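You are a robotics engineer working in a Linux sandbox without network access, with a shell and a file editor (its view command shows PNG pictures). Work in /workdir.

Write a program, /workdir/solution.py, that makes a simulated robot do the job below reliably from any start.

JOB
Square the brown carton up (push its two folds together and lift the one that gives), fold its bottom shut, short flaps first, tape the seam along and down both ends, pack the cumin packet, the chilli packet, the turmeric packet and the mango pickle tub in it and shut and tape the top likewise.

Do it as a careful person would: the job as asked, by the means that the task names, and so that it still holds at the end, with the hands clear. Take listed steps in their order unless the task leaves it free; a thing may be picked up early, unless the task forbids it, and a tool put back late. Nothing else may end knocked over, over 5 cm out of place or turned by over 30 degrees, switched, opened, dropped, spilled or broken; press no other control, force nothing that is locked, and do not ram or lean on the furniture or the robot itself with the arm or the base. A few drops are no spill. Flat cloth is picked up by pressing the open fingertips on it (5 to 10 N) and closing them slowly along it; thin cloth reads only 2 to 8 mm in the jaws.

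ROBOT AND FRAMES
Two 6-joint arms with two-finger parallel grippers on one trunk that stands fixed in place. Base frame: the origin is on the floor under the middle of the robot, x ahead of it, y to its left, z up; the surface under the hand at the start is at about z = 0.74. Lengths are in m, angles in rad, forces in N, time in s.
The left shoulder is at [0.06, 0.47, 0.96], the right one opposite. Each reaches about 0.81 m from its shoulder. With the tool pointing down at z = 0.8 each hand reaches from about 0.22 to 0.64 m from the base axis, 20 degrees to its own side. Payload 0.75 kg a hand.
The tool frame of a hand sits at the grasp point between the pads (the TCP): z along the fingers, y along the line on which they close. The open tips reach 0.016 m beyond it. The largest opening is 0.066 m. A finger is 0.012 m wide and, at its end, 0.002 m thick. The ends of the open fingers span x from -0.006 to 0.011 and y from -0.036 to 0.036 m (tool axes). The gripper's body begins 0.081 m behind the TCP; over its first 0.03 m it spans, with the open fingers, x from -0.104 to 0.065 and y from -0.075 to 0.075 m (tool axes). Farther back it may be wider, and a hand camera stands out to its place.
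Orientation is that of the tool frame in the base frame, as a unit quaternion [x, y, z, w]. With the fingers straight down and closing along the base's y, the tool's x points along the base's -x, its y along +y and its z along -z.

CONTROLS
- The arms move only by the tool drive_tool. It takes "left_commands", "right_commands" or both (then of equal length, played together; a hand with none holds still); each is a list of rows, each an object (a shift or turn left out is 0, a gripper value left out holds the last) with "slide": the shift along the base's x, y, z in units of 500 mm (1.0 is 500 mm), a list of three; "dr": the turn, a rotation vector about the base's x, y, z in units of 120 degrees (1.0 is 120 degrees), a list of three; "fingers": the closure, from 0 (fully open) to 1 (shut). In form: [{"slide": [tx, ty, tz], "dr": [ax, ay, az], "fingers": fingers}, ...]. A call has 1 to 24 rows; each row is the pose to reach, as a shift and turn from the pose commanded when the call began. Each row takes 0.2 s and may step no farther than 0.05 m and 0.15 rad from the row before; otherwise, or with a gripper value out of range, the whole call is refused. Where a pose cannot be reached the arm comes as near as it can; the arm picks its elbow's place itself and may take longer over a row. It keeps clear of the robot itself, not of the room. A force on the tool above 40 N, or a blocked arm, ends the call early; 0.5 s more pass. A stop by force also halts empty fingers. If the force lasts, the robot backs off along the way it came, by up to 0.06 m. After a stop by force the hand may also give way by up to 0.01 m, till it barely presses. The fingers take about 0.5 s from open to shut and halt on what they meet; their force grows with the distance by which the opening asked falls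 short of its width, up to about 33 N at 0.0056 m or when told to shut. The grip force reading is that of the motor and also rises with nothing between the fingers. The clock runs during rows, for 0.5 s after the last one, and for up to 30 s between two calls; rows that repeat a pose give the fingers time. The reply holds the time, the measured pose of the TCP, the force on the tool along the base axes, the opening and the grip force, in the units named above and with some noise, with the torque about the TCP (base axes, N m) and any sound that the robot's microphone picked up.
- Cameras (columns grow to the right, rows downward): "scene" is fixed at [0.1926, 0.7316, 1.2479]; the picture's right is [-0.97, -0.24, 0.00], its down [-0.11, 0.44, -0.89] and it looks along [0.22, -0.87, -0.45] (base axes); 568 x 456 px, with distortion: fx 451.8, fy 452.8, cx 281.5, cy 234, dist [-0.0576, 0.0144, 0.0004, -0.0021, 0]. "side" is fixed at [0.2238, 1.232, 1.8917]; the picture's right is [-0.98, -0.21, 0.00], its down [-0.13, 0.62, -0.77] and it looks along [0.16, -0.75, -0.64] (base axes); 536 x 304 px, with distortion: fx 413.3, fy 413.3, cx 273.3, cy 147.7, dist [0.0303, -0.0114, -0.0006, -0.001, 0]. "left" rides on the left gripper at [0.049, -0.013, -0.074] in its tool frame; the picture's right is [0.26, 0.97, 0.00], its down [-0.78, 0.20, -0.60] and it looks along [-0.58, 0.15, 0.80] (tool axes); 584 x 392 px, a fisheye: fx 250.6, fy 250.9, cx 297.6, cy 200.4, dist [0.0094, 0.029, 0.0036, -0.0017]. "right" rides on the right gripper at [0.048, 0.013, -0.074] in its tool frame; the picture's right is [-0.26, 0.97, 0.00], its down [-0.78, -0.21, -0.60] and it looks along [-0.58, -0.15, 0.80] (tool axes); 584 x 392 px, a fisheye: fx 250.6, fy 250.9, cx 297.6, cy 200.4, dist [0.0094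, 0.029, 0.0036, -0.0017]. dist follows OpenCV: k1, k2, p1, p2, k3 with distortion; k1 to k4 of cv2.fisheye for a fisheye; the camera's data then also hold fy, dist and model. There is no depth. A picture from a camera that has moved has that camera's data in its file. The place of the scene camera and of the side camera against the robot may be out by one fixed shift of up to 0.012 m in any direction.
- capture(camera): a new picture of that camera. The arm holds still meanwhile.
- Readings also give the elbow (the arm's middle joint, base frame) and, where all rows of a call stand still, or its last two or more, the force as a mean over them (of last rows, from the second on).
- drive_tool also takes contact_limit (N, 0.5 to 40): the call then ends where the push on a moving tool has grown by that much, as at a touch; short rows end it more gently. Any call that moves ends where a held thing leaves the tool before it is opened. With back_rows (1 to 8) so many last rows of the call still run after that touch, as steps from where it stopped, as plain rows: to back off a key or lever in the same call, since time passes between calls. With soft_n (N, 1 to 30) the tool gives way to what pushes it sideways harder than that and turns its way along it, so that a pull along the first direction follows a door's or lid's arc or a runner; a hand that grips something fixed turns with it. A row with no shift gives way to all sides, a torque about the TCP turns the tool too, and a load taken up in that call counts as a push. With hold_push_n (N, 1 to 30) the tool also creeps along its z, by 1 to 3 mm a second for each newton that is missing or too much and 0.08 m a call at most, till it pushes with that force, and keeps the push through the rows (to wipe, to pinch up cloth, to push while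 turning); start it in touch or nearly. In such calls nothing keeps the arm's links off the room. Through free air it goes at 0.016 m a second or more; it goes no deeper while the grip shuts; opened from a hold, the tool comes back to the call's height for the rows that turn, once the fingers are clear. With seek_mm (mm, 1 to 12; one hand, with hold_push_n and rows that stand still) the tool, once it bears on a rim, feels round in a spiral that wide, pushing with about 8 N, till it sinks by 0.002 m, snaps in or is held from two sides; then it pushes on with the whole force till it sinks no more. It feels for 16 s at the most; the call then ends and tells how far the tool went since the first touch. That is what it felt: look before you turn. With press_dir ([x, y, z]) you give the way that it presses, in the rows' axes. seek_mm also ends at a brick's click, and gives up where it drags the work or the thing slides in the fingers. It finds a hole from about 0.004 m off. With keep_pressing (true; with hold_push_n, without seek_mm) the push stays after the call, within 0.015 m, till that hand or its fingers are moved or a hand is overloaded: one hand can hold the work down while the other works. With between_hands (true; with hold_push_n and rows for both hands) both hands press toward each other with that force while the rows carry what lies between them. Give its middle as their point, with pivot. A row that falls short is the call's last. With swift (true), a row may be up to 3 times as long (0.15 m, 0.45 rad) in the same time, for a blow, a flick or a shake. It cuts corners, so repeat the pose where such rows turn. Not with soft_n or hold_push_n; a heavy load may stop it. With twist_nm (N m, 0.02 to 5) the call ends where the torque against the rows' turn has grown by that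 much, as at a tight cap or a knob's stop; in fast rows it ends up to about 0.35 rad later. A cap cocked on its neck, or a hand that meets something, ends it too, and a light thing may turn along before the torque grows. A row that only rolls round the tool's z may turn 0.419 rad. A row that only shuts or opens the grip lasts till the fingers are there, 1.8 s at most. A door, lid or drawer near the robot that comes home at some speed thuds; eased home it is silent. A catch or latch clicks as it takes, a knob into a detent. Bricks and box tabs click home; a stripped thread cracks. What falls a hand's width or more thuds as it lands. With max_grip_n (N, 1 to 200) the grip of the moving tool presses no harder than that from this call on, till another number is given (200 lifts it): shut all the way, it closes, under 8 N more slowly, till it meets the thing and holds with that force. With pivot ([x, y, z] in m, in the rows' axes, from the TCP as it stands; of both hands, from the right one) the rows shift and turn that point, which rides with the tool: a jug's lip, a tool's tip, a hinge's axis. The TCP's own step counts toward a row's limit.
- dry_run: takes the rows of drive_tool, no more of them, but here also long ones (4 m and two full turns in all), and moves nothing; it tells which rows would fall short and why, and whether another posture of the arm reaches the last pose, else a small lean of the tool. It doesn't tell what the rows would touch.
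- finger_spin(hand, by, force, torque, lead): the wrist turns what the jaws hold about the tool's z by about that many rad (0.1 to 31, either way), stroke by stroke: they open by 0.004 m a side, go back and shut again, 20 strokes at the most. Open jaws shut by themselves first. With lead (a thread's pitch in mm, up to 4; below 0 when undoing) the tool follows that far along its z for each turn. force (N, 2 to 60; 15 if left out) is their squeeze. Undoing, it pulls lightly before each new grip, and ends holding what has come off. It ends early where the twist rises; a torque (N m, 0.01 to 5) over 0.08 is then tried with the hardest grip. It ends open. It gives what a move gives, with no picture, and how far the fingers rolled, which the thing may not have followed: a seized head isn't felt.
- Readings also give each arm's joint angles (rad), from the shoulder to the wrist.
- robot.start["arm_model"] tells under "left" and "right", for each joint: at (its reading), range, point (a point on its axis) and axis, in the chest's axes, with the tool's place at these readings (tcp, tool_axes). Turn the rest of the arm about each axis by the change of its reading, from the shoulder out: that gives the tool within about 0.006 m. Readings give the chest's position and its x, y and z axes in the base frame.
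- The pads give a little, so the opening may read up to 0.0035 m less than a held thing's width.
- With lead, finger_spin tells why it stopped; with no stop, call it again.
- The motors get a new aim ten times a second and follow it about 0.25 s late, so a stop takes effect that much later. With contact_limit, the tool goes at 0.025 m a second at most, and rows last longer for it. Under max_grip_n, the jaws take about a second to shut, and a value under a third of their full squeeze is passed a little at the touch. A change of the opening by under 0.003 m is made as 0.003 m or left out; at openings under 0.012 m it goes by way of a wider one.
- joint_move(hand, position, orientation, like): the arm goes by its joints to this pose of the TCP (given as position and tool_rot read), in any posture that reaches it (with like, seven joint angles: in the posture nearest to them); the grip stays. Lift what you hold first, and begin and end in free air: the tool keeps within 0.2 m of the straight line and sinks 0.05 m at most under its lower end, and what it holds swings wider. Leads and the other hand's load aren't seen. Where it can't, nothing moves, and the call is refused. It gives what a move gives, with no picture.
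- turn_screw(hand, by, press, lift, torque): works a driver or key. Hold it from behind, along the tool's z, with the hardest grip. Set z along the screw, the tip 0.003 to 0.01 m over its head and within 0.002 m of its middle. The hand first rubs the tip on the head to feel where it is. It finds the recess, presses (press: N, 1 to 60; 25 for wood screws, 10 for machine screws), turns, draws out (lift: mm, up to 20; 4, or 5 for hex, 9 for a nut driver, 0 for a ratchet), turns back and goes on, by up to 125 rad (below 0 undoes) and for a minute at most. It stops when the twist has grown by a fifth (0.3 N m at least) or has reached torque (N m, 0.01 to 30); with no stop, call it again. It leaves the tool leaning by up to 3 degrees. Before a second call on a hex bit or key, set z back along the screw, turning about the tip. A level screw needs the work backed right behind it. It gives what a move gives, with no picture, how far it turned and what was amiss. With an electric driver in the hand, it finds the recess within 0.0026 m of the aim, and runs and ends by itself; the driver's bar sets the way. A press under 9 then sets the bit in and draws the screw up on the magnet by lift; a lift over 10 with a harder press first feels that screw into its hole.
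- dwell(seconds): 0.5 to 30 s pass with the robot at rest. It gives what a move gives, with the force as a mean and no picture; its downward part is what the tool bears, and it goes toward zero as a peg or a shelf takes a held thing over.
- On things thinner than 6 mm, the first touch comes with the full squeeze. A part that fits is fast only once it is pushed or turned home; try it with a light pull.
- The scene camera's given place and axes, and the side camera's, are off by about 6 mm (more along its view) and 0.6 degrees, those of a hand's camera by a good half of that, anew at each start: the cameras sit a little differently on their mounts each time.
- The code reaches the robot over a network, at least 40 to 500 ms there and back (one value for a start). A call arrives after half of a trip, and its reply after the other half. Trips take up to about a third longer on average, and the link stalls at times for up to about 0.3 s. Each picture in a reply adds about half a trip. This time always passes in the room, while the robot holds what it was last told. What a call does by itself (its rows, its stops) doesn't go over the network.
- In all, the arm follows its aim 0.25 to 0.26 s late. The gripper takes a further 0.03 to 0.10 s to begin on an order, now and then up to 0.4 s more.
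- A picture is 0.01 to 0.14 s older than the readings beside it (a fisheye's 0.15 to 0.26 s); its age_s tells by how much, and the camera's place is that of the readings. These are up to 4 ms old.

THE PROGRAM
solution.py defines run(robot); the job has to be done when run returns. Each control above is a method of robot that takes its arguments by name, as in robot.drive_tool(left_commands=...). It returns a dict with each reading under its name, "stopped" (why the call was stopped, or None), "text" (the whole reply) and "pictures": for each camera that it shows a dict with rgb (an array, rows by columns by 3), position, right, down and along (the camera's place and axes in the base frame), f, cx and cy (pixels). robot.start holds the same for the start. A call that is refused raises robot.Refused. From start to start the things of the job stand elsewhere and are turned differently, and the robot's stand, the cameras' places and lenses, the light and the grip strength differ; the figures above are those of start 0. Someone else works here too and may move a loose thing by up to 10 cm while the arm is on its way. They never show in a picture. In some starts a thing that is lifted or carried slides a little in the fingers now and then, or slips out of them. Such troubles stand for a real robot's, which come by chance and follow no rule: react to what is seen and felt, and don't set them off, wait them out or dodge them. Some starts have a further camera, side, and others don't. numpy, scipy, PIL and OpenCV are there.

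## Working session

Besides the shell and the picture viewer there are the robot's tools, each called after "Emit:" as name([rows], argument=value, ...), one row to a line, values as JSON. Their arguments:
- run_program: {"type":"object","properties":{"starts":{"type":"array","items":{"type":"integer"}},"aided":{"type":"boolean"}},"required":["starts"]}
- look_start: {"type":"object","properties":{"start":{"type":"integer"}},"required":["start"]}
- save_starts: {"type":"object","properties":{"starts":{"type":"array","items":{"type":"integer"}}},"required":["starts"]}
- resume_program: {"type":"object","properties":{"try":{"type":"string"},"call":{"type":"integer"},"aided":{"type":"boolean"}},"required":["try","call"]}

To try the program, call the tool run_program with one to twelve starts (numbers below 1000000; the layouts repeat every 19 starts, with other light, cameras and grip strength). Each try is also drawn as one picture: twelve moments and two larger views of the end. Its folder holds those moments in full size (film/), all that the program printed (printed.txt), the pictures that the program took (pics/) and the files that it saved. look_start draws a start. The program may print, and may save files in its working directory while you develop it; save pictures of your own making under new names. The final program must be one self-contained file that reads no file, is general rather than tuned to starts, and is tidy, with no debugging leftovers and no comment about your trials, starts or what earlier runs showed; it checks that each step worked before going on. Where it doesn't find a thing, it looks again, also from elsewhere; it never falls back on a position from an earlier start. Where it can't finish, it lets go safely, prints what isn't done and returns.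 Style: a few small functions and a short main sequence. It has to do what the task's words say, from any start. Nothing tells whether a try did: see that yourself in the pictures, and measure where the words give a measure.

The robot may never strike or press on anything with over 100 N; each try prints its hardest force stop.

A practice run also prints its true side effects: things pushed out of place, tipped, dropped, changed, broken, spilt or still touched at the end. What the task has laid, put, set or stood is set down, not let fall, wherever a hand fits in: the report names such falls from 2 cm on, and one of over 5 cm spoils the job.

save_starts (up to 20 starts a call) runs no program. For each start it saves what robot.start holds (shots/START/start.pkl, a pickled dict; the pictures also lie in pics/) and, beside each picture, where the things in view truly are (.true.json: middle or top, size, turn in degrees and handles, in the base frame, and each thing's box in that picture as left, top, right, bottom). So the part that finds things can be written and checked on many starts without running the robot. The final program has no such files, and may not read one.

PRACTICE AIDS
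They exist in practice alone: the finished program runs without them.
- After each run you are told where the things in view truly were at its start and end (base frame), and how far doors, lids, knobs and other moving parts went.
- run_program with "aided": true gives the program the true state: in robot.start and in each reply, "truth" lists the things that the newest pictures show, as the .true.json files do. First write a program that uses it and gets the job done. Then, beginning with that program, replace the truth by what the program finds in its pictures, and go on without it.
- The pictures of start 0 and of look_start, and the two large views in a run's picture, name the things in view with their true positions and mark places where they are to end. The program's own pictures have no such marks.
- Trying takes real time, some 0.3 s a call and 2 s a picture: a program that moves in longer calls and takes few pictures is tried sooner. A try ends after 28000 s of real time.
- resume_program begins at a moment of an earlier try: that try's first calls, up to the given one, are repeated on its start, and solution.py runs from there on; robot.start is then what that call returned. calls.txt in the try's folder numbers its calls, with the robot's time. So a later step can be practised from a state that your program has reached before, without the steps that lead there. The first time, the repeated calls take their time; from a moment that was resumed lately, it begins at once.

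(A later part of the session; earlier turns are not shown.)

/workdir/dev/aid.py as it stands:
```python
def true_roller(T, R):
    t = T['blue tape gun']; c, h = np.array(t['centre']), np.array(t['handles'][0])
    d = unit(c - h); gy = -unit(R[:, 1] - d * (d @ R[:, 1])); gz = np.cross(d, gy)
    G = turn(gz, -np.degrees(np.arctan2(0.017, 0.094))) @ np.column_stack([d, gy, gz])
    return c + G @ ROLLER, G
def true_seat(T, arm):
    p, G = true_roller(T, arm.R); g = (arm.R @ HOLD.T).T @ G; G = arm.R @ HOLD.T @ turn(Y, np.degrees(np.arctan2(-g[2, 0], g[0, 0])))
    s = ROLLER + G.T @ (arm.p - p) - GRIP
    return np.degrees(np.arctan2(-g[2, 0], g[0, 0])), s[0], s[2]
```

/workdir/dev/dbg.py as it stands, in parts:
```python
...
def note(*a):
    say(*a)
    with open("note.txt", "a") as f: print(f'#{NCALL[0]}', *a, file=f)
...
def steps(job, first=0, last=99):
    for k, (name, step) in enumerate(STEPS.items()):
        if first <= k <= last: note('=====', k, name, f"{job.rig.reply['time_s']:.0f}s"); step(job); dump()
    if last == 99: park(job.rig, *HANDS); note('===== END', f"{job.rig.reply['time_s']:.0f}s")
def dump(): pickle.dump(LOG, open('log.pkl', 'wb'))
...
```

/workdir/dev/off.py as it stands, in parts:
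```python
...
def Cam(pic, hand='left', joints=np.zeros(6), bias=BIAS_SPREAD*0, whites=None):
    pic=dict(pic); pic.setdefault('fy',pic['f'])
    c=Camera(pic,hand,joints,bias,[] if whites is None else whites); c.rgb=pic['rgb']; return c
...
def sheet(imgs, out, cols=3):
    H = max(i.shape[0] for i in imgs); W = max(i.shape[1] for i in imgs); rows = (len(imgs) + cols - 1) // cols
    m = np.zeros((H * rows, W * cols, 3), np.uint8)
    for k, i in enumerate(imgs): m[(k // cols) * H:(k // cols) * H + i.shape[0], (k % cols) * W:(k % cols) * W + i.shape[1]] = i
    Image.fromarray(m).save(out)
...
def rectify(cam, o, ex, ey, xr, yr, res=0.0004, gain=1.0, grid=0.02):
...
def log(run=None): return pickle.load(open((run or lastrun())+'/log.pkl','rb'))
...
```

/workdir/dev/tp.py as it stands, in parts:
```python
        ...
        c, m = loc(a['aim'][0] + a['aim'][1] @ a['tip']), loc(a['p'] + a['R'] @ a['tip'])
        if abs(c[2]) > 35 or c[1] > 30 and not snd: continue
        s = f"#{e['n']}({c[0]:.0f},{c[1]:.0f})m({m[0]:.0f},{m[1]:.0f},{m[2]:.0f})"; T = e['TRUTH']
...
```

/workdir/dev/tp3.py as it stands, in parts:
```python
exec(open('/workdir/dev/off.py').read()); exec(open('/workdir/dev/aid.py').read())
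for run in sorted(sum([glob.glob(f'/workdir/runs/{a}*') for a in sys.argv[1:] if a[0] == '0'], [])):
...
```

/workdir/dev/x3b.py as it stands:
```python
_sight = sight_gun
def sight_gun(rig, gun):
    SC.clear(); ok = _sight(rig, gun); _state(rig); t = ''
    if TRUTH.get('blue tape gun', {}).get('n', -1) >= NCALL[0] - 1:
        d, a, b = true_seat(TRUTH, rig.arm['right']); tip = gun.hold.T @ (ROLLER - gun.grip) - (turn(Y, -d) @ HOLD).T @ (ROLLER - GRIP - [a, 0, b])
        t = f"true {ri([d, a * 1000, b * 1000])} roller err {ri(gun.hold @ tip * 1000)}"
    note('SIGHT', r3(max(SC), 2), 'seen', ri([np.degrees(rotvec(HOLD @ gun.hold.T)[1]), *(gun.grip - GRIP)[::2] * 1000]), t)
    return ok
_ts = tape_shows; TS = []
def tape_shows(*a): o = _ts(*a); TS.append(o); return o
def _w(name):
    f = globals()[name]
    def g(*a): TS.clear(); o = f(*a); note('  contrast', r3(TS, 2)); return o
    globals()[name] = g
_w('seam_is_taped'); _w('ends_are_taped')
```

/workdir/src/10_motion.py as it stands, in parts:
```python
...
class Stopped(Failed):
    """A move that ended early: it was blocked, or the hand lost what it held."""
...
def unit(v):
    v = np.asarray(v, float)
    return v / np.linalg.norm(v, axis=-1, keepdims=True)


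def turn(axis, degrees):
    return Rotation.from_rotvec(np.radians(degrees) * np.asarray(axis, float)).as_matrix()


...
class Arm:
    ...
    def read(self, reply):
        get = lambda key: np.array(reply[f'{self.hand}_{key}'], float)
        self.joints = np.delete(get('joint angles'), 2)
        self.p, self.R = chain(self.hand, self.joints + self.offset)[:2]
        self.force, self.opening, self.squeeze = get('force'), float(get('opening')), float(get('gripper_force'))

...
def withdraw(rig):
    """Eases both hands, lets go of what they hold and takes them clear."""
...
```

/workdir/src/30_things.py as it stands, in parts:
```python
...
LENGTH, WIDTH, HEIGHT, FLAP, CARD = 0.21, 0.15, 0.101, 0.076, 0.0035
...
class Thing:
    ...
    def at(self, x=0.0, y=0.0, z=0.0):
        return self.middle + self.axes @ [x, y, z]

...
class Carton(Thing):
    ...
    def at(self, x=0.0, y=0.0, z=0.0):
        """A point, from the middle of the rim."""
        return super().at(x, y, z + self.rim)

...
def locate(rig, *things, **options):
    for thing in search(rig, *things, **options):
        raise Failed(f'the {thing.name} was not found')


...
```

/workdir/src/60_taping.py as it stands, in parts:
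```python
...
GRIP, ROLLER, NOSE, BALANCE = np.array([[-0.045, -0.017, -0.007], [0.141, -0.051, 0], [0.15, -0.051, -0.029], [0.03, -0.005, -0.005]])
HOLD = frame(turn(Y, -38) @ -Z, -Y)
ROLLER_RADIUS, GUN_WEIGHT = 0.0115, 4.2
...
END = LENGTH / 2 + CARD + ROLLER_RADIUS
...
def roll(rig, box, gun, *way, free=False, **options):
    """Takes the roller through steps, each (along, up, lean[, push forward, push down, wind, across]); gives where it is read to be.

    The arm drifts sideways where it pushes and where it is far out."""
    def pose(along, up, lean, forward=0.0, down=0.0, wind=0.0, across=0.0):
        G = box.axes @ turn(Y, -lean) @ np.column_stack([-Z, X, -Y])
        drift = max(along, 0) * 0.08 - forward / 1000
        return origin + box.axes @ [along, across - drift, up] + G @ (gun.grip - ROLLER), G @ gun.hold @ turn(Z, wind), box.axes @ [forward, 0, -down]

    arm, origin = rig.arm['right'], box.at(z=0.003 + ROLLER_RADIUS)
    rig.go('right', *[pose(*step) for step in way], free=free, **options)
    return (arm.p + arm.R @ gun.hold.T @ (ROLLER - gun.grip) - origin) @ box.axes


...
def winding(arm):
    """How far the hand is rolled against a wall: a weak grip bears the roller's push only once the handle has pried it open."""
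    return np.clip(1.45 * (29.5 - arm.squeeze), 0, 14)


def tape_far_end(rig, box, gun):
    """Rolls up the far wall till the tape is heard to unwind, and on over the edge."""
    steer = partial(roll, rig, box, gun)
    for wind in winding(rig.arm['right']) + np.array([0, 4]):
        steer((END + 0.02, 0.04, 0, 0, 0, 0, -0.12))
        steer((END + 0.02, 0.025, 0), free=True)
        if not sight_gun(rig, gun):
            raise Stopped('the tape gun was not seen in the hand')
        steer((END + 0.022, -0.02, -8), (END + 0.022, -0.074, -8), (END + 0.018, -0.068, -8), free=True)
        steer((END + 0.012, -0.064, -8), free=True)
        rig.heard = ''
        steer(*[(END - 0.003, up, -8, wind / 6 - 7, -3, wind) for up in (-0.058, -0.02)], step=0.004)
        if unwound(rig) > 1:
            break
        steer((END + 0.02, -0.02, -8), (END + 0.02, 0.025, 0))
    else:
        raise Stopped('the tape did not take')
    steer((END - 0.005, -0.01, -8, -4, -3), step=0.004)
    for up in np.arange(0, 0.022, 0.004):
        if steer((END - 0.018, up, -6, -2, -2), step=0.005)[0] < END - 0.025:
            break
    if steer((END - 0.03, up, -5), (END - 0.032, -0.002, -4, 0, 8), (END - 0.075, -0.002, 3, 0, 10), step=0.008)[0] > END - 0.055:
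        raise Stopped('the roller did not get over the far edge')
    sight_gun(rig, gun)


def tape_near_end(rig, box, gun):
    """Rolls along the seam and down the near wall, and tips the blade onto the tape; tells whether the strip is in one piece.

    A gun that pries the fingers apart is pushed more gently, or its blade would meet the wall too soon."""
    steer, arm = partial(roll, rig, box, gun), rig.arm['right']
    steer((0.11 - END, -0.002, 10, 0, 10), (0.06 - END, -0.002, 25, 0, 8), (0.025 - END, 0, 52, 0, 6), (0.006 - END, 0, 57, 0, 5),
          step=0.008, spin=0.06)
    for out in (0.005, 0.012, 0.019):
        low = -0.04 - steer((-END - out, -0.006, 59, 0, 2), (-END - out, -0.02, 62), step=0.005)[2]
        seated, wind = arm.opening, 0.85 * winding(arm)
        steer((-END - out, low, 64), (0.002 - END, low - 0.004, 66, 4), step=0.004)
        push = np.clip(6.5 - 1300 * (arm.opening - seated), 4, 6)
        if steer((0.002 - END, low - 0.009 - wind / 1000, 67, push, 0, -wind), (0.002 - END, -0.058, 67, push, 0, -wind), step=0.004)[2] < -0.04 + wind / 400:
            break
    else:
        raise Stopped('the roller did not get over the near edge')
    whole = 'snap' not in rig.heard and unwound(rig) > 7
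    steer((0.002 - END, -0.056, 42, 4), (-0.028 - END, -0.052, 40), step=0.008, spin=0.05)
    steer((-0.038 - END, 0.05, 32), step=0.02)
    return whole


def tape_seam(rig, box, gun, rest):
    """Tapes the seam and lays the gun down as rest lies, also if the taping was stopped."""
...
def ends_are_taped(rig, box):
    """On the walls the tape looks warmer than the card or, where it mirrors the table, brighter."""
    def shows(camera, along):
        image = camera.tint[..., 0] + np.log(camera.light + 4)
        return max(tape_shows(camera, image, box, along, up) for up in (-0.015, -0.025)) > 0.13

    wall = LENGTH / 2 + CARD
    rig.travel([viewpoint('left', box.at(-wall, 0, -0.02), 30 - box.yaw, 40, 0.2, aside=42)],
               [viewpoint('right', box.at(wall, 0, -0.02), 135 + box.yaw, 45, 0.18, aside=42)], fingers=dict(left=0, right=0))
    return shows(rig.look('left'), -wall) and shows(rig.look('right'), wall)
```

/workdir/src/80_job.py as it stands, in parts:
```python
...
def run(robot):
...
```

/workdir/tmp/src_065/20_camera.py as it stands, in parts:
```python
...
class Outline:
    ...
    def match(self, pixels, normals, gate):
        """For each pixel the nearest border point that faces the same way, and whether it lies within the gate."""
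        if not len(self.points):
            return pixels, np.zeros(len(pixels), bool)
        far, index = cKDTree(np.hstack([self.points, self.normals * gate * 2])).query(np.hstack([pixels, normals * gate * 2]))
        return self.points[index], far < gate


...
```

```bash
cd /workdir; cat > dev/tp4.py <<'E'
# compact taping passes: far wall and near wall
import re, subprocess, sys
name=''
for line in subprocess.run(['python3','/workdir/dev/tp2.py',*sys.argv[1:]],capture_output=True,text=True).stdout.split('\n'):
    if line.startswith('0'): name=line.strip()[:3]+'_'+line.strip()[-3:]; continue
    far, near, on = [], [], False
    for it in line.split():
        m=re.match(r'#(\d+)\((-?\d+),(-?\d+)\)m\((.*?)\)(?:t\((.*?)\)l(-?\d+)c(-?\d+))?o(-?[\d.]+)(.*)',it)
        if not m: continue
        n,c0,c1,mm,t,l,c,o,snd=m.groups(); c0=int(c0); c1=int(c1); snd=snd.replace('SNAP','S')
        if l is not None and int(l)>45: on=True
        if on:
            if l and (int(l)>45 or snd): near.append(f"({t})l{l}o{o}{snd}" if c1<-22 else f"({t}){snd}")
            elif snd: near.append(snd)
        elif c0<=0 or snd: far.append(f"({t})l{l}o{o}{snd}" if c1<-13 else snd or '.')
    if far or near: print(name, line[:4], ' '.join(far), '|', ' '.join(near))
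E
sed -i 's/if abs(c\[2\]) > 35 or c\[1\] > 30 and not snd: continue/if (abs(c[2]) > 60 or c[1] > 30) and not snd: continue/; s/c, m = loc(a\[.aim.\]\[0\] + a\[.aim.\]\[1\] @ a\[.tip.\]), /c, m = loc(a["aim"][0] + a["aim"][1] @ a["tip"]), /' dev/tp2.py
grep -hE "WHOLE|STOP|SIGHT|EXC|contrast" runs/072_start228/note.txt | tr -d "'" ; python3 dev/tp4.py 072
```

```text
#159 SIGHT 0.9 seen [-2,-2,-3] true [-1,-3,-2] roller err [-1,0,3]
#166 SIGHT 0.98 seen [7,-5,-5] true [8,-8,-5] roller err [-3,0,3]
#170 STOP the tape did not take
#184   contrast [-0.07, -0.08]
#202 SIGHT 0.89 seen [-1,-1,-4] true [0,-2,-3] roller err [-1,0,4]
#209 SIGHT 1.0 seen [-2,-2,-5] true [-1,-4,-5] roller err [-2,0,2]
#227 WHOLE True
#249 SIGHT 0.96 seen [-2,-1,-5] true [-1,-3,-3] roller err [-2,0,6]
#256 SIGHT 1.0 seen [-5,-5,-5] true [-3,-5,-6] roller err [-1,0,5]
#274 WHOLE False
072_228 #156 r S r S | 
072_228 #201 rr . r rr | (-3,-8,5)rrrr (3,-18,4) (2,-42,6)l58o2.9r (4,-65,18)l62o4.8r (54,-62,10)l31o3.3S
072_228 #248 rr . . rr | (-5,-6,7)rrrr (5,-16,5) (3,-41,9)l57o2.9 (4,-61,27)l62o4.8Srr (51,-58,9)l31o3.3S
```

```bash
cd /workdir; python3 dev/tp3.py 072 | cut -c9- | sed 's/yaw.*tilt [0-9]*//; s/push /p/; s/lean /l/' | paste - -; python3 dev/tp2.py 072 | tr ' ' '\n' | grep -E "^#(16[0-3]|20[3-6]|21[5-8]|26[2-5])" | paste - -
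```

```text
162 p5 t(0,-23,5) l-6 droop 1 twist -6  o5.2 r	169 p4 t(2,-18,8) l-8 droop 1 twist -11  o4.4 r
205 p5 t(-1,-18,3) l-7 droop 2 twist -7  o4.4 rr	206 p4 t(-1,-11,-2) l-3 droop 3 twist 0  o3.3 
207 p2 t(-28,2,-6) l-7 droop 4 twist 0  o1.8 r	216 p-4 t(2,-42,6) l58 droop -4 twist -4  o2.9 r
217 p-5 t(4,-65,18) l62 droop -6 twist -4  o4.8 r	252 p5 t(1,-16,-0) l-6 droop 3 twist -7  o4.4 rr
253 p4 t(-4,-8,-6) l-4 droop 4 twist 0  o2.9 	254 p2 t(-22,1,-5) l-5 droop 4 twist -0  o2.2 
263 p-4 t(3,-41,9) l57 droop -5 twist -5  o2.9 	264 p-5 t(4,-61,27) l62 droop -9 twist -7  o4.8 SNAPrr
#160(18,-66)m(19,-65,-4)t(19,-68,10)l-9c3o1.8	#161(12,-62)m(15,-65,-1)t(15,-67,9)l-9c3o1.8
#162(-30,-7)m(-36,-3,6)t(0,-23,5)l-6c3o5.2r	#163(20,27)m(18,28,5)t(21,21,-26)l-0c3o1.8
#203(18,-67)m(21,-66,-3)t(22,-68,5)l-8c3o1.8	#204(12,-63)m(13,-69,-5)t(13,-70,8)l-9c3o1.8
#205(-29,-8)m(-32,-1,-1)t(-1,-18,3)l-7c3o4.4rr	#206(-5,-9)m(-23,-2,-0)t(-1,-11,-2)l-3c3o3.3
#215(7,-19)m(8,-17,12)t(3,-18,4)l61c3o1.8	#216(-0,-25)m(-7,-25,17)t(2,-42,6)l58c3o2.9r
#217(-13,-35)m(-14,-33,17)t(4,-65,18)l62c4o4.8r	#218(29,-51)m(30,-46,14)t(54,-62,10)l31c4o3.3SNAP
#262(9,-18)m(9,-15,20)t(5,-16,5)l61c3o1.8	#263(2,-25)m(-8,-18,25)t(3,-41,9)l57c3o2.9
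#264(-11,-33)m(-14,-29,25)t(4,-61,27)l62c4o4.8SNAPrr	#265(31,-48)m(32,-42,20)t(51,-58,9)l31c4o3.3SNAP
```

```bash
cd /workdir; python3 - <<'E'
p='dev/aid.py'; s=open(p).read()
a=s.index("    d = unit(c - h)"); b=s.index("    return c + G @ ROLLER, G")
s=s[:a]+'''    d, v, x = unit(c - h), unit([0.094, 0.017, 0]), np.zeros(2)
    def axes(x): return R @ turn(Z, x[0]) @ HOLD.T @ turn(Y, x[1])
    for _ in range(6):
        f = axes(x) @ v; J = np.column_stack([(axes(x + e) @ v - f) for e in np.eye(2)]); x = x + np.linalg.lstsq(J, d - f, rcond=None)[0]
    G = axes(x); true_roller.pry = x
'''+s[b:]
open(p,'w').write(s)
E
sed -i 's/o{a\[.opening.\] \* 1000 - 20:.1f}", snd)/pry {true_roller.pry.round().astype(int).tolist()} o{a["opening"] * 1000 - 20:.1f}", snd)/' dev/tp3.py; sed -i "s/{a\[\"opening\"\] \* 1000/{a['opening'] * 1000/" dev/tp3.py
python3 dev/tp3.py 070 072 066_start228| cut -c9- | sed 's/yaw[^t]*tilt/T/; s/push /p/; s/lean /l/; s/droop [-0-9]* //; s/twist /w/; s/, /,/' | paste - - -
```

```text
159 p7 t(2,-29,15) l-2 w6 T 91 pry [-9,-2] o3.7 	165 p10 t(2,-24,18) l0 w10 T 90 pry [-12,-1] o4.4 r	166 p4 t(-5,-7,13) l-3 w6 T 91 pry [-7,-1] o3.3 
167 p2 t(-26,3,0) l-7 w0 T 93 pry [0,3] o1.8 	176 p-4 t(1,-40,4) l59 w-6 T 92 pry [8,-6] o3.7 	177 p-4 t(2,-73,5) l59 w-7 T 92 pry [9,-6] o3.7 
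211 p7 t(2,-19,4) l-2 w7 T 93 pry [-9,-2] o3.3 r	212 p4 t(-7,-5,-3) l-5 w4 T 94 pry [-5,0] o2.9 	213 p2 t(-23,3,-9) l-6 w1 T 94 pry [-1,1] o1.8 
222 p-4 t(2,-45,-1) l58 w-6 T 94 pry [10,-7] o3.3 	223 p-4 t(2,-75,-3) l58 w-6 T 95 pry [10,-7] o3.7 	257 p7 t(-0,-21,7) l-2 w6 T 93 pry [-8,0] o3.3 
263 p10 t(1,-30,22) l-0 w9 T 88 pry [-11,-1] o4.1 	300 p7 t(2,-24,9) l-2 w6 T 92 pry [-8,-1] o3.7 r	301 p4 t(-6,-6,1) l-5 w4 T 93 pry [-5,0] o2.9 
302 p2 t(-27,4,-3) l-7 w0 T 92 pry [0,0] o1.8 	311 p-4 t(2,-35,0) l61 w-5 T 92 pry [6,-5] o2.9 	312 p-4 t(3,-70,8) l61 w-7 T 93 pry [8,-8] o3.3 
160 p5 t(-2,-61,9) l-5 w1 T 92 pry [-1,-1] o2.2 	161 p5 t(2,-61,14) l-3 w3 T 92 pry [-7,-2] o2.9 	162 p5 t(-1,-58,14) l-4 w2 T 91 pry [-8,-2] o3.7 
163 p5 t(1,-56,16) l-3 w2 T 91 pry [-11,-2] o4.4 r	164 p5 t(-0,-19,16) l-3 w2 T 90 pry [-12,-2] o4.4 rr	186 p5 t(-1,-63,10) l-9 w0 T 92 pry [-1,1] o2.2 
187 p6 t(2,-64,12) l-7 w2 T 92 pry [-4,1] o2.6 	188 p8 t(-1,-63,15) l-6 w4 T 92 pry [-6,1] o2.9 r	189 p8 t(3,-25,14) l-4 w7 T 93 pry [-8,0] o3.3 
211 p5 t(2,-63,9) l-14 w2 T 92 pry [-3,1] o2.6 	212 p6 t(1,-64,12) l-14 w3 T 92 pry [-4,1] o2.6 	213 p8 t(2,-65,15) l-12 w5 T 93 pry [-6,1] o2.9 
214 p9 t(0,-66,17) l-11 w6 T 93 pry [-8,0] o3.7 	215 p11 t(2,-67,20) l-9 w8 T 92 pry [-11,0] o4.4 	216 p12 t(2,-68,25) l-7 w11 T 91 pry [-14,-2] o5.2 
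217 p14 t(4,-67,27) l-5 w13 T 90 pry [-16,-3] o5.9 	218 p14 t(1,-31,28) l-6 w13 T 89 pry [-16,-4] o6.3 	240 p5 t(0,-62,7) l4 w1 T 92 pry [-1,0] o2.2 
241 p5 t(2,-62,11) l5 w2 T 92 pry [-5,0] o2.9 	242 p5 t(-0,-59,12) l5 w2 T 92 pry [-8,-1] o3.7 	243 p5 t(1,-57,12) l5 w1 T 92 pry [-10,-1] o4.1 r
244 p5 t(0,-15,15) l5 w2 T 91 pry [-11,-2] o4.4 r	162 p5 t(-0,-23,16) l-6 w2 T 90 pry [-14,-3] o5.2 r	169 p4 t(0,-18,21) l-8 w-1 T 89 pry [-14,6] o4.4 r
205 p5 t(-1,-18,13) l-7 w1 T 91 pry [-12,0] o4.4 rr	206 p4 t(-1,-12,5) l-3 w6 T 93 pry [-8,1] o3.3 	207 p2 t(-28,2,-5) l-7 w0 T 94 pry [0,3] o1.8 r
216 p-4 t(2,-42,-0) l58 w-6 T 92 pry [8,-5] o2.9 r	217 p-5 t(3,-66,8) l62 w-6 T 92 pry [14,-7] o4.8 r	252 p5 t(0,-16,10) l-6 w1 T 92 pry [-13,-2] o4.4 rr
253 p4 t(-4,-8,1) l-3 w5 T 93 pry [-7,0] o2.9 	254 p2 t(-22,1,-4) l-5 w1 T 94 pry [-2,1] o2.2 	263 p-4 t(3,-41,3) l57 w-7 T 94 pry [9,-8] o2.9 
264 p-5 t(3,-62,19) l62 w-9 T 92 pry [14,-13] o4.8 SNAPrr		
```

```bash
cd /workdir; cat > dev/lat.py <<'E'
# lateral offsets of the roller (in my box axes: + is left) by phase
exec(open('/workdir/dev/off.py').read()); exec(open('/workdir/dev/aid.py').read())
rows = {}
for run in sorted(sum([glob.glob(f'/workdir/runs/{a}*') for a in sys.argv[1:] if a[0] == '0'], [])):
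    for e in log(run):
        if 'state' not in e or 'right_commands' not in e['kw']: continue
        a = e['state']['right']; T = e['TRUTH']
        if a['weight'] < 3 or T.get('blue tape gun', {}).get('n', -1) < e['n'] or 'back wall' not in T: continue
        box = object.__new__(Carton); box.__dict__.update(pickle.loads(e['memo'])['job']['box'][1]); E = LENGTH / 2 + CARD + ROLLER_RADIUS
        push = box.axes.T @ a['aim'][2]
        f, b = T['brown carton'], T['back wall']; cc = (np.array(f['centre']) + b['centre']) / 2
        p, G = true_roller(T, a['R']); A = turn(Z, f['yaw']); A = A if A[:, 0] @ box.axes[:, 0] > 0 else A @ turn(Z, 180)
        l = A.T @ (p - cc); up = (l[2] - HEIGHT / 2 - 0.014) * 1000
        if push[0] < -1 and push[2] > 2.5 and up < -12: ph = '1 far wall'
        elif push[2] < -9 and l[0] > 0: ph = '2 top far'
        elif push[2] < -4 and l[0] < 0: ph = '3 top near'
        elif push[0] > 1 and -48 < up < -18: ph = '4 near first'
        elif push[0] > 1 and up <= -48: ph = '5 near last'
        else: continue
        G0 = e['o']['right_gripper_force']
        rows.setdefault(('top' if box.upright else 'bot', ph, 'weak' if G0 < 27 else 'strong'), []).append(round(l[1] * 1000))
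for k in sorted(rows): v = rows[k]; print(*k, f'mean {np.mean(v):.0f} sd {np.std(v):.0f}', sorted(v) if '-v' in sys.argv else (min(v), max(v), len(v)))
E
python3 dev/lat.py 065 066
```

```text
bot 1 far wall strong mean -11 sd 4 (-16, -2, 13)
bot 1 far wall weak mean -12 sd 5 (-22, -3, 22)
bot 2 top far strong mean 2 sd 4 (-4, 12, 13)
bot 2 top far weak mean 2 sd 5 (-7, 13, 16)
bot 3 top near strong mean -1 sd 2 (-4, 3, 13)
bot 3 top near weak mean -2 sd 2 (-6, 3, 16)
bot 4 near first strong mean 6 sd 1 (5, 7, 6)
bot 4 near first weak mean 4 sd 3 (-4, 9, 13)
bot 5 near last strong mean 9 sd 4 (-1, 17, 13)
bot 5 near last weak mean 4 sd 5 (-8, 11, 16)
top 1 far wall strong mean -0 sd 5 (-6, 13, 14)
top 1 far wall weak mean -6 sd 2 (-11, -3, 14)
top 2 top far strong mean 7 sd 6 (0, 25, 13)
top 2 top far weak mean 4 sd 3 (0, 8, 14)
top 3 top near strong mean -3 sd 3 (-10, 2, 13)
top 3 top near weak mean -5 sd 2 (-8, -3, 14)
top 4 near first strong mean 6 sd 4 (1, 10, 6)
top 4 near first weak mean 3 sd 4 (-4, 8, 8)
top 5 near last strong mean 5 sd 6 (-7, 14, 13)
top 5 near last weak mean 2 sd 4 (-6, 10, 14)
```

```bash
cd /workdir; for r in runs/066_*; do echo -n "${r: -3}: "; grep -A1 "ends_are" $r/note.txt | grep contrast | sed 's/.*contrast//' | tr '\n' ' '; echo; done; sed -n '/^def rectify/,/^def /p' dev/off.py | head -12; grep -n "^def " dev/off.py
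```

```text
228: 
230:  [1.0, 1.0, 0.55, 0.51]  [0.49, 0.47, 0.3, 0.31] 
231:  [-0.08, -0.11]  [1.11, -0.1, 0.54, 0.49]  [-0.09, -0.09]  [0.76, -0.09, 0.34, 0.33] 
232:  [1.02, 0.97, 0.57, 0.53]  [0.54, 0.54, 0.3, 0.31] 
234:  [1.12, 1.13, 0.35, 0.33]  [0.55, 0.5, 0.3, 0.29] 
236:  [1.11, 1.09, 0.58, 0.51]  [0.55, 0.51, 0.34, 0.34] 
238:  [1.12, 1.08, 0.55, 0.52]  [0.7, 0.67, 0.34, 0.33] 
240:  [1.02, 1.02, 0.63, 0.59]  [0.61, 0.61, 0.33, 0.31] 
241: 
244:  [1.0, 1.0, 0.58, 0.55]  [0.64, 0.54, 0.26, 0.28] 
245:  [-0.1, -0.12]  [1.02, -0.08, 0.57, 0.53]  [-0.04, -0.02] 
246:  [1.04, 1.01, 0.43, 0.37]  [0.57, 0.55, 0.28, 0.28] 
def rectify(cam, o, ex, ey, xr, yr, res=0.0004, gain=1.0, grid=0.02):
    xs = np.arange(xr[0], xr[1], res); ys = np.arange(yr[0], yr[1], res)
    X = np.asarray(o) + xs[None, :, None] * np.asarray(ex) + ys[:, None, None] * np.asarray(ey)
    uv = cam.project(X).astype(np.float32)
    im = cv2.remap(np.clip(cam.rgb * gain, 0, 255).astype(np.uint8), uv[..., 0], uv[..., 1], cv2.INTER_CUBIC)
    if grid:
        ov = im.copy()
        for g in np.arange(np.ceil(xr[0] / grid), xr[1] / grid):
            i = int(round((g * grid - xr[0]) / res)); cv2.line(ov, (i, 0), (i, len(ys)), (255, 0, 0), 1)
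        for g in np.arange(np.ceil(yr[0] / grid), yr[1] / grid):
            i = int(round((g * grid - yr[0]) / res)); cv2.line(ov, (0, i), (len(xs), i), (255, 0, 0), 1)
        im = cv2.addWeighted(im, 0.7, ov, 0.3, 0)
4:def Cam(pic, hand='left', joints=np.zeros(6), bias=BIAS_SPREAD*0, whites=None):
10:def cams(run, bias=None):
18:def startcams(s):
20:def overlay(cam, B, scale=0.7, ol=None, gain=1.3):
27:def all_things(): return [Packet(n+' packet') for n in ('cumin','chilli','turmeric')]+[Tub('mango pickle tub'),Gun()]
28:def true_pose(T,th):
33:def perr(th,tp):
37:def r3(x, n=3): return np.round(np.asarray(x, float), n).tolist()
38:def loadpic(path):
40:def draw(cam, segs, scale=1.5, col=(255, 0, 255), img=None, gain=1.0):
47:def sheet(imgs, out, cols=3):
52:def loop(P): return [(P[i], P[(i + 1) % len(P)]) for i in range(len(P))]
53:def lastrun(): return sorted(glob.glob('/workdir/runs/*'))[-1]
54:def rectify(cam, o, ex, ey, xr, yr, res=0.0004, gain=1.0, grid=0.02):
71:def plot(series, w=260, h=200, title='', rng=None):
82:def log(run=None): return pickle.load(open((run or lastrun())+'/log.pkl','rb'))
83:def shots(run=None, out='/workdir/tmp/a.png', cols=3, scale=0.9, sel=None, cams=None, gain=1.4):
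90:def truth(s):
94:def flat_truth(T):
98:def replay(run, a=0, b=9999, both=False):
109:def job_state(run, n):
```

```bash
cd /workdir; sed -n '10,17p;109,115p' dev/off.py | cut -c1-200; cat > dev/ends.py <<'E'
# ends.py RUN... : the rectified end walls at each check of the ends
exec(open('/workdir/dev/off.py').read())
import re
ims = []
for run in sorted(sum([glob.glob(f'/workdir/runs/{a}*') for a in sys.argv[1:] if a[0] == '0'], [])):
    L = log(run); ns = [int(m) for m in re.findall(r'#(\d+) ends_are_taped', open(run + '/note.txt').read())]
    for n in ns:
        st = [e for e in L if e['n'] <= n and 'memo' in e][-1]; box = object.__new__(Carton); box.__dict__.update(pickle.loads(st['memo'])['job']['box'][1])
        row = []
        for e in [e for e in L if n - 2 < e['n'] <= n and e['pic'] is not None]:
            h = e['cam']; s = -1 if h == 'left' else 1
            cam = Cam(e['pic'], h, np.delete(e['o'].get(f'{h}_joint angles') or [x for x in L if x['n'] < e['n'] and f'{h}_joint angles' in x['o']][-1]['o'][f'{h}_joint angles'], 2), e['bias'])
            im = rectify(cam, box.at(s * (LENGTH / 2 + CARD), 0, 0.003), box.axes[:, 1], -Z, (-0.06, 0.06), (-0.01, 0.075), res=0.0008, gain=1.0, grid=0.02)
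            row.append(np.clip(im * (130 / np.median(im)), 0, 255).astype(np.uint8))
        im = np.hstack(row + [np.zeros_like(row[0])] * (2 - len(row))).copy(); cv2.putText(im, f'{run[-3:]} #{n}', (2, 100), 0, 0.4, (0, 0, 255), 1); ims.append(im)
sheet(ims, '/workdir/tmp/ends.png', cols=4)
E
python3 dev/ends.py 066
```

```text
def cams(run, bias=None):
    out = []; W = {h: [] for h in HANDS}
    for e in log(run):
        if 'left_position' in e['o']: last = e['o']
        if e['cam'] in HANDS:
            b = bias if bias is not None else e['bias'][:24] if e.get('bias') is not None else BIAS_SPREAD*0
            out.append(Cam(e['pic'], e['cam'], np.delete(last[e['cam'] + '_joint angles'], 2), b, W[e['cam']])); out[-1].n=e['n']; out[-1].e=e
    return out
def job_state(run, n):
    e=[e for e in log(run) if e['n']<=n and 'memo' in e][-1]; M=pickle.loads(e['memo']); out={}
    for k,(cls,d) in M['job'].items(): o=object.__new__(globals()[cls]); o.__dict__.update(d); out[k]=o
    r=R0(); r.bias,r.certainty=M['bias']; return r,out
```

View /workdir/tmp/ends.png

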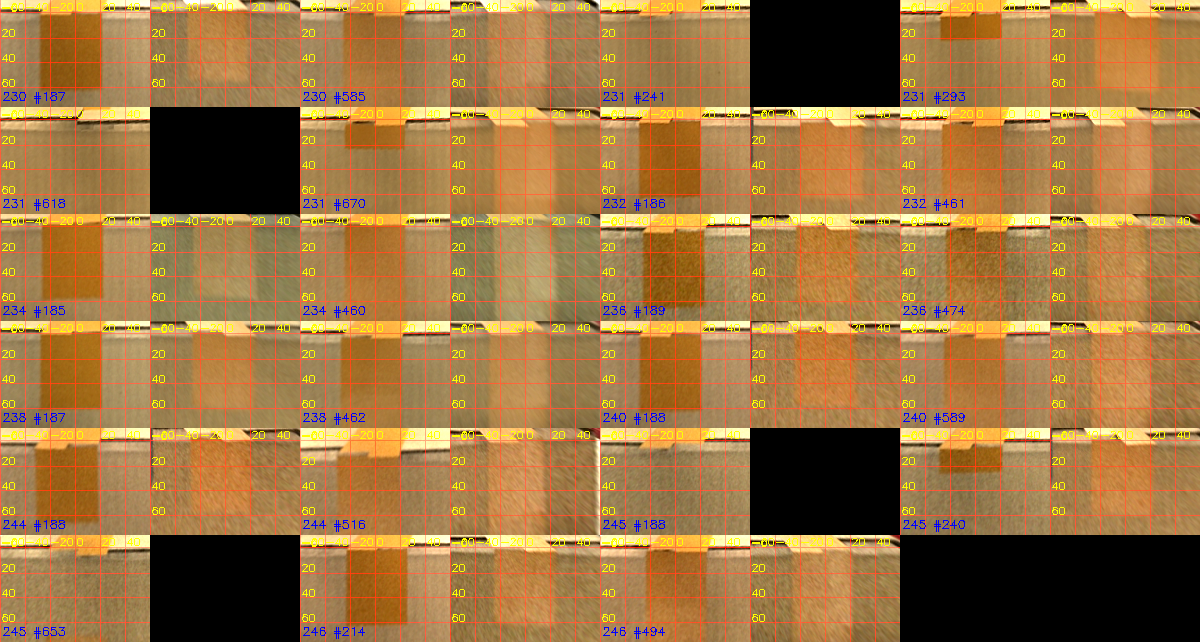

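```bash
cd /workdir; python3 - <<'E'
p='src/60_taping.py'; s=open(p).read()
s=s.replace("drift = max(along, 0) * 0.08 - forward / 1000","drift = (along + 0.08) * (0.075 if box.upright else 0.03) - abs(wind) * 0.0009")
s=s.replace("The arm drifts sideways where it pushes and where it is far out.","The roller drifts sideways where the arm is far out and where the hand is wound.")
s=s.replace("steer(*[(END - 0.003, up, -8, wind / 6 - 7, -3, wind) for up in (-0.058, -0.02)], step=0.004)",
"steer((END - 0.003, -0.058, -8, wind / 6 - 6.5, -3, 0.8 * wind), (END - 0.003, -0.02, -8, wind / 6 - 7.5, -3, 1.2 * wind), step=0.004)")
a=s.index("        seated, wind = arm.opening"); b=s.index("            break\n    else:\n        raise Stopped('the roller did not get over the near edge')")
s=s[:a]+'''        seated, wind = arm.opening, winding(arm)
        steer((-END - out, low, 64), (0.002 - END, low - 0.004, 66, 3.5, 0, -wind / 3), step=0.004)
        pried = (arm.opening - seated) / 0.0025
        push, wind = np.clip(6.3 - 3.2 * pried, 4, 6), wind * np.clip(1.35 - 0.8 * pried, 0.6, 1.2)
        reached = steer((0.002 - END, low - 0.009 - wind / 1000, 67, push - 0.5, 0, -0.8 * wind), (0.002 - END, -0.058, 67, push + 0.5, 0, -wind), step=0.004)
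        if reached[2] < wind / 400 - 0.04:
'''+s[b:]
s=s.replace("for up in (-0.015, -0.025)) > 0.13","for up in (-0.028, -0.036)) > 0.13")
s=s.replace("box.at(-wall, 0, -0.02)","box.at(-wall, 0, -0.02)")
s=s.replace("""        raise Stopped('the roller did not get over the far edge')
""","""        raise Stopped('the roller did not get over the far edge')
    if 'snap' in rig.heard:
        raise Stopped('the tape tore at the far edge')
""")
open(p,'w').write(s)
E
cat > dev/tp4.py <<'E'
# compact taping passes: true (along, up, left), lean, pry angle, sounds
exec(open('/workdir/dev/off.py').read()); exec(open('/workdir/dev/aid.py').read())
for run in sorted(sum([glob.glob(f'/workdir/runs/{a}*') for a in sys.argv[1:] if a[0] == '0'], [])):
    out = []; pend = ''
    for e in log(run):
        pend += e['o'].get('text', '').partition('heard:')[2].split('\n')[0].replace('rip', 'r').replace('snap', 'S').replace(',', '').replace(' ', '')
        if 'state' not in e: continue
        snd, pend = pend, ''
        if 'right_commands' not in e['kw']: continue
        a = e['state']['right']; T = e['TRUTH']
        if a['weight'] < 3:
            if out: print(run[-3:], f"G{G0:.0f}", ' '.join(out)); out = []
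            continue
        G0 = e['o']['right_gripper_force']; box = object.__new__(Carton); box.__dict__.update(pickle.loads(e['memo'])['job']['box'][1]); E = LENGTH / 2 + CARD + ROLLER_RADIUS
        push = box.axes.T @ a['aim'][2]
        wall = (push[0] < -4.1 and push[2] > 2.5) or push[0] > 1
        if not (wall or snd): continue
        if not out: out.append(f"#{e['n']}{'T' if box.upright else 'B'}")
        if T.get('blue tape gun', {}).get('n', -1) < e['n'] or 'back wall' not in T or 'brown carton' not in T: out.append(('w' if wall else '') + snd); continue
        f, b = T['brown carton'], T['back wall']; cc = (np.array(f['centre']) + b['centre']) / 2
        p, G = true_roller(T, a['R']); A = turn(Z, f['yaw']); A = A if A[:, 0] @ box.axes[:, 0] > 0 else A @ turn(Z, 180)
        l = A.T @ (p - cc); g = A.T @ G
        out.append((f"({(l[2] - HEIGHT / 2 - 0.014) * 1000:.0f},{l[1] * 1000:.0f})l{np.degrees(np.arctan2(g[0, 0], -g[2, 0])):.0f}p{abs(true_roller.pry[0]):.0f}" if wall else f"[{l[1] * 1000:.0f}]" if abs(l[0]) < E - 0.002 else '') + snd)
    if out: print(run[-3:], f"G{G0:.0f}", ' '.join(out))
E
cat > dev/f4.py <<'E'
def trial(job):
    steps(job, 0, 1); rig, box, gun = job.rig, job.box, job.gun
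    for k in range(3):
        try: tape_seam(rig, box, gun, job.home); note('WHOLE', box.taped)
        except Stopped as why: note('STOP', why); withdraw(rig)
        dump(); locate(rig, box)
        if k == 0: ends_are_taped(rig, box)
E
./mk.sh dev/full.py; python3 dev/fake.py 228 | tail -2; ./mk.sh dev/x3b.py dev/f4.py
```

```text
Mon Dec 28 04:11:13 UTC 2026
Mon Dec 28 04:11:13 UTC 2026Traceback (most recent call last):
  File "/workdir/dev/fake.py", line 21, in <module>
    F = Fake(pickle.load(open(f'/workdir/shots/{S}/start.pkl', 'rb'))); WHO = ['']
                         ~~~~^^^^^^^^^^^^^^^^^^^^^^^^^^^^^^^^^^^^^^^
FileNotFoundError: [Errno 2] No such file or directory: '/workdir/shots/228/start.pkl'
```

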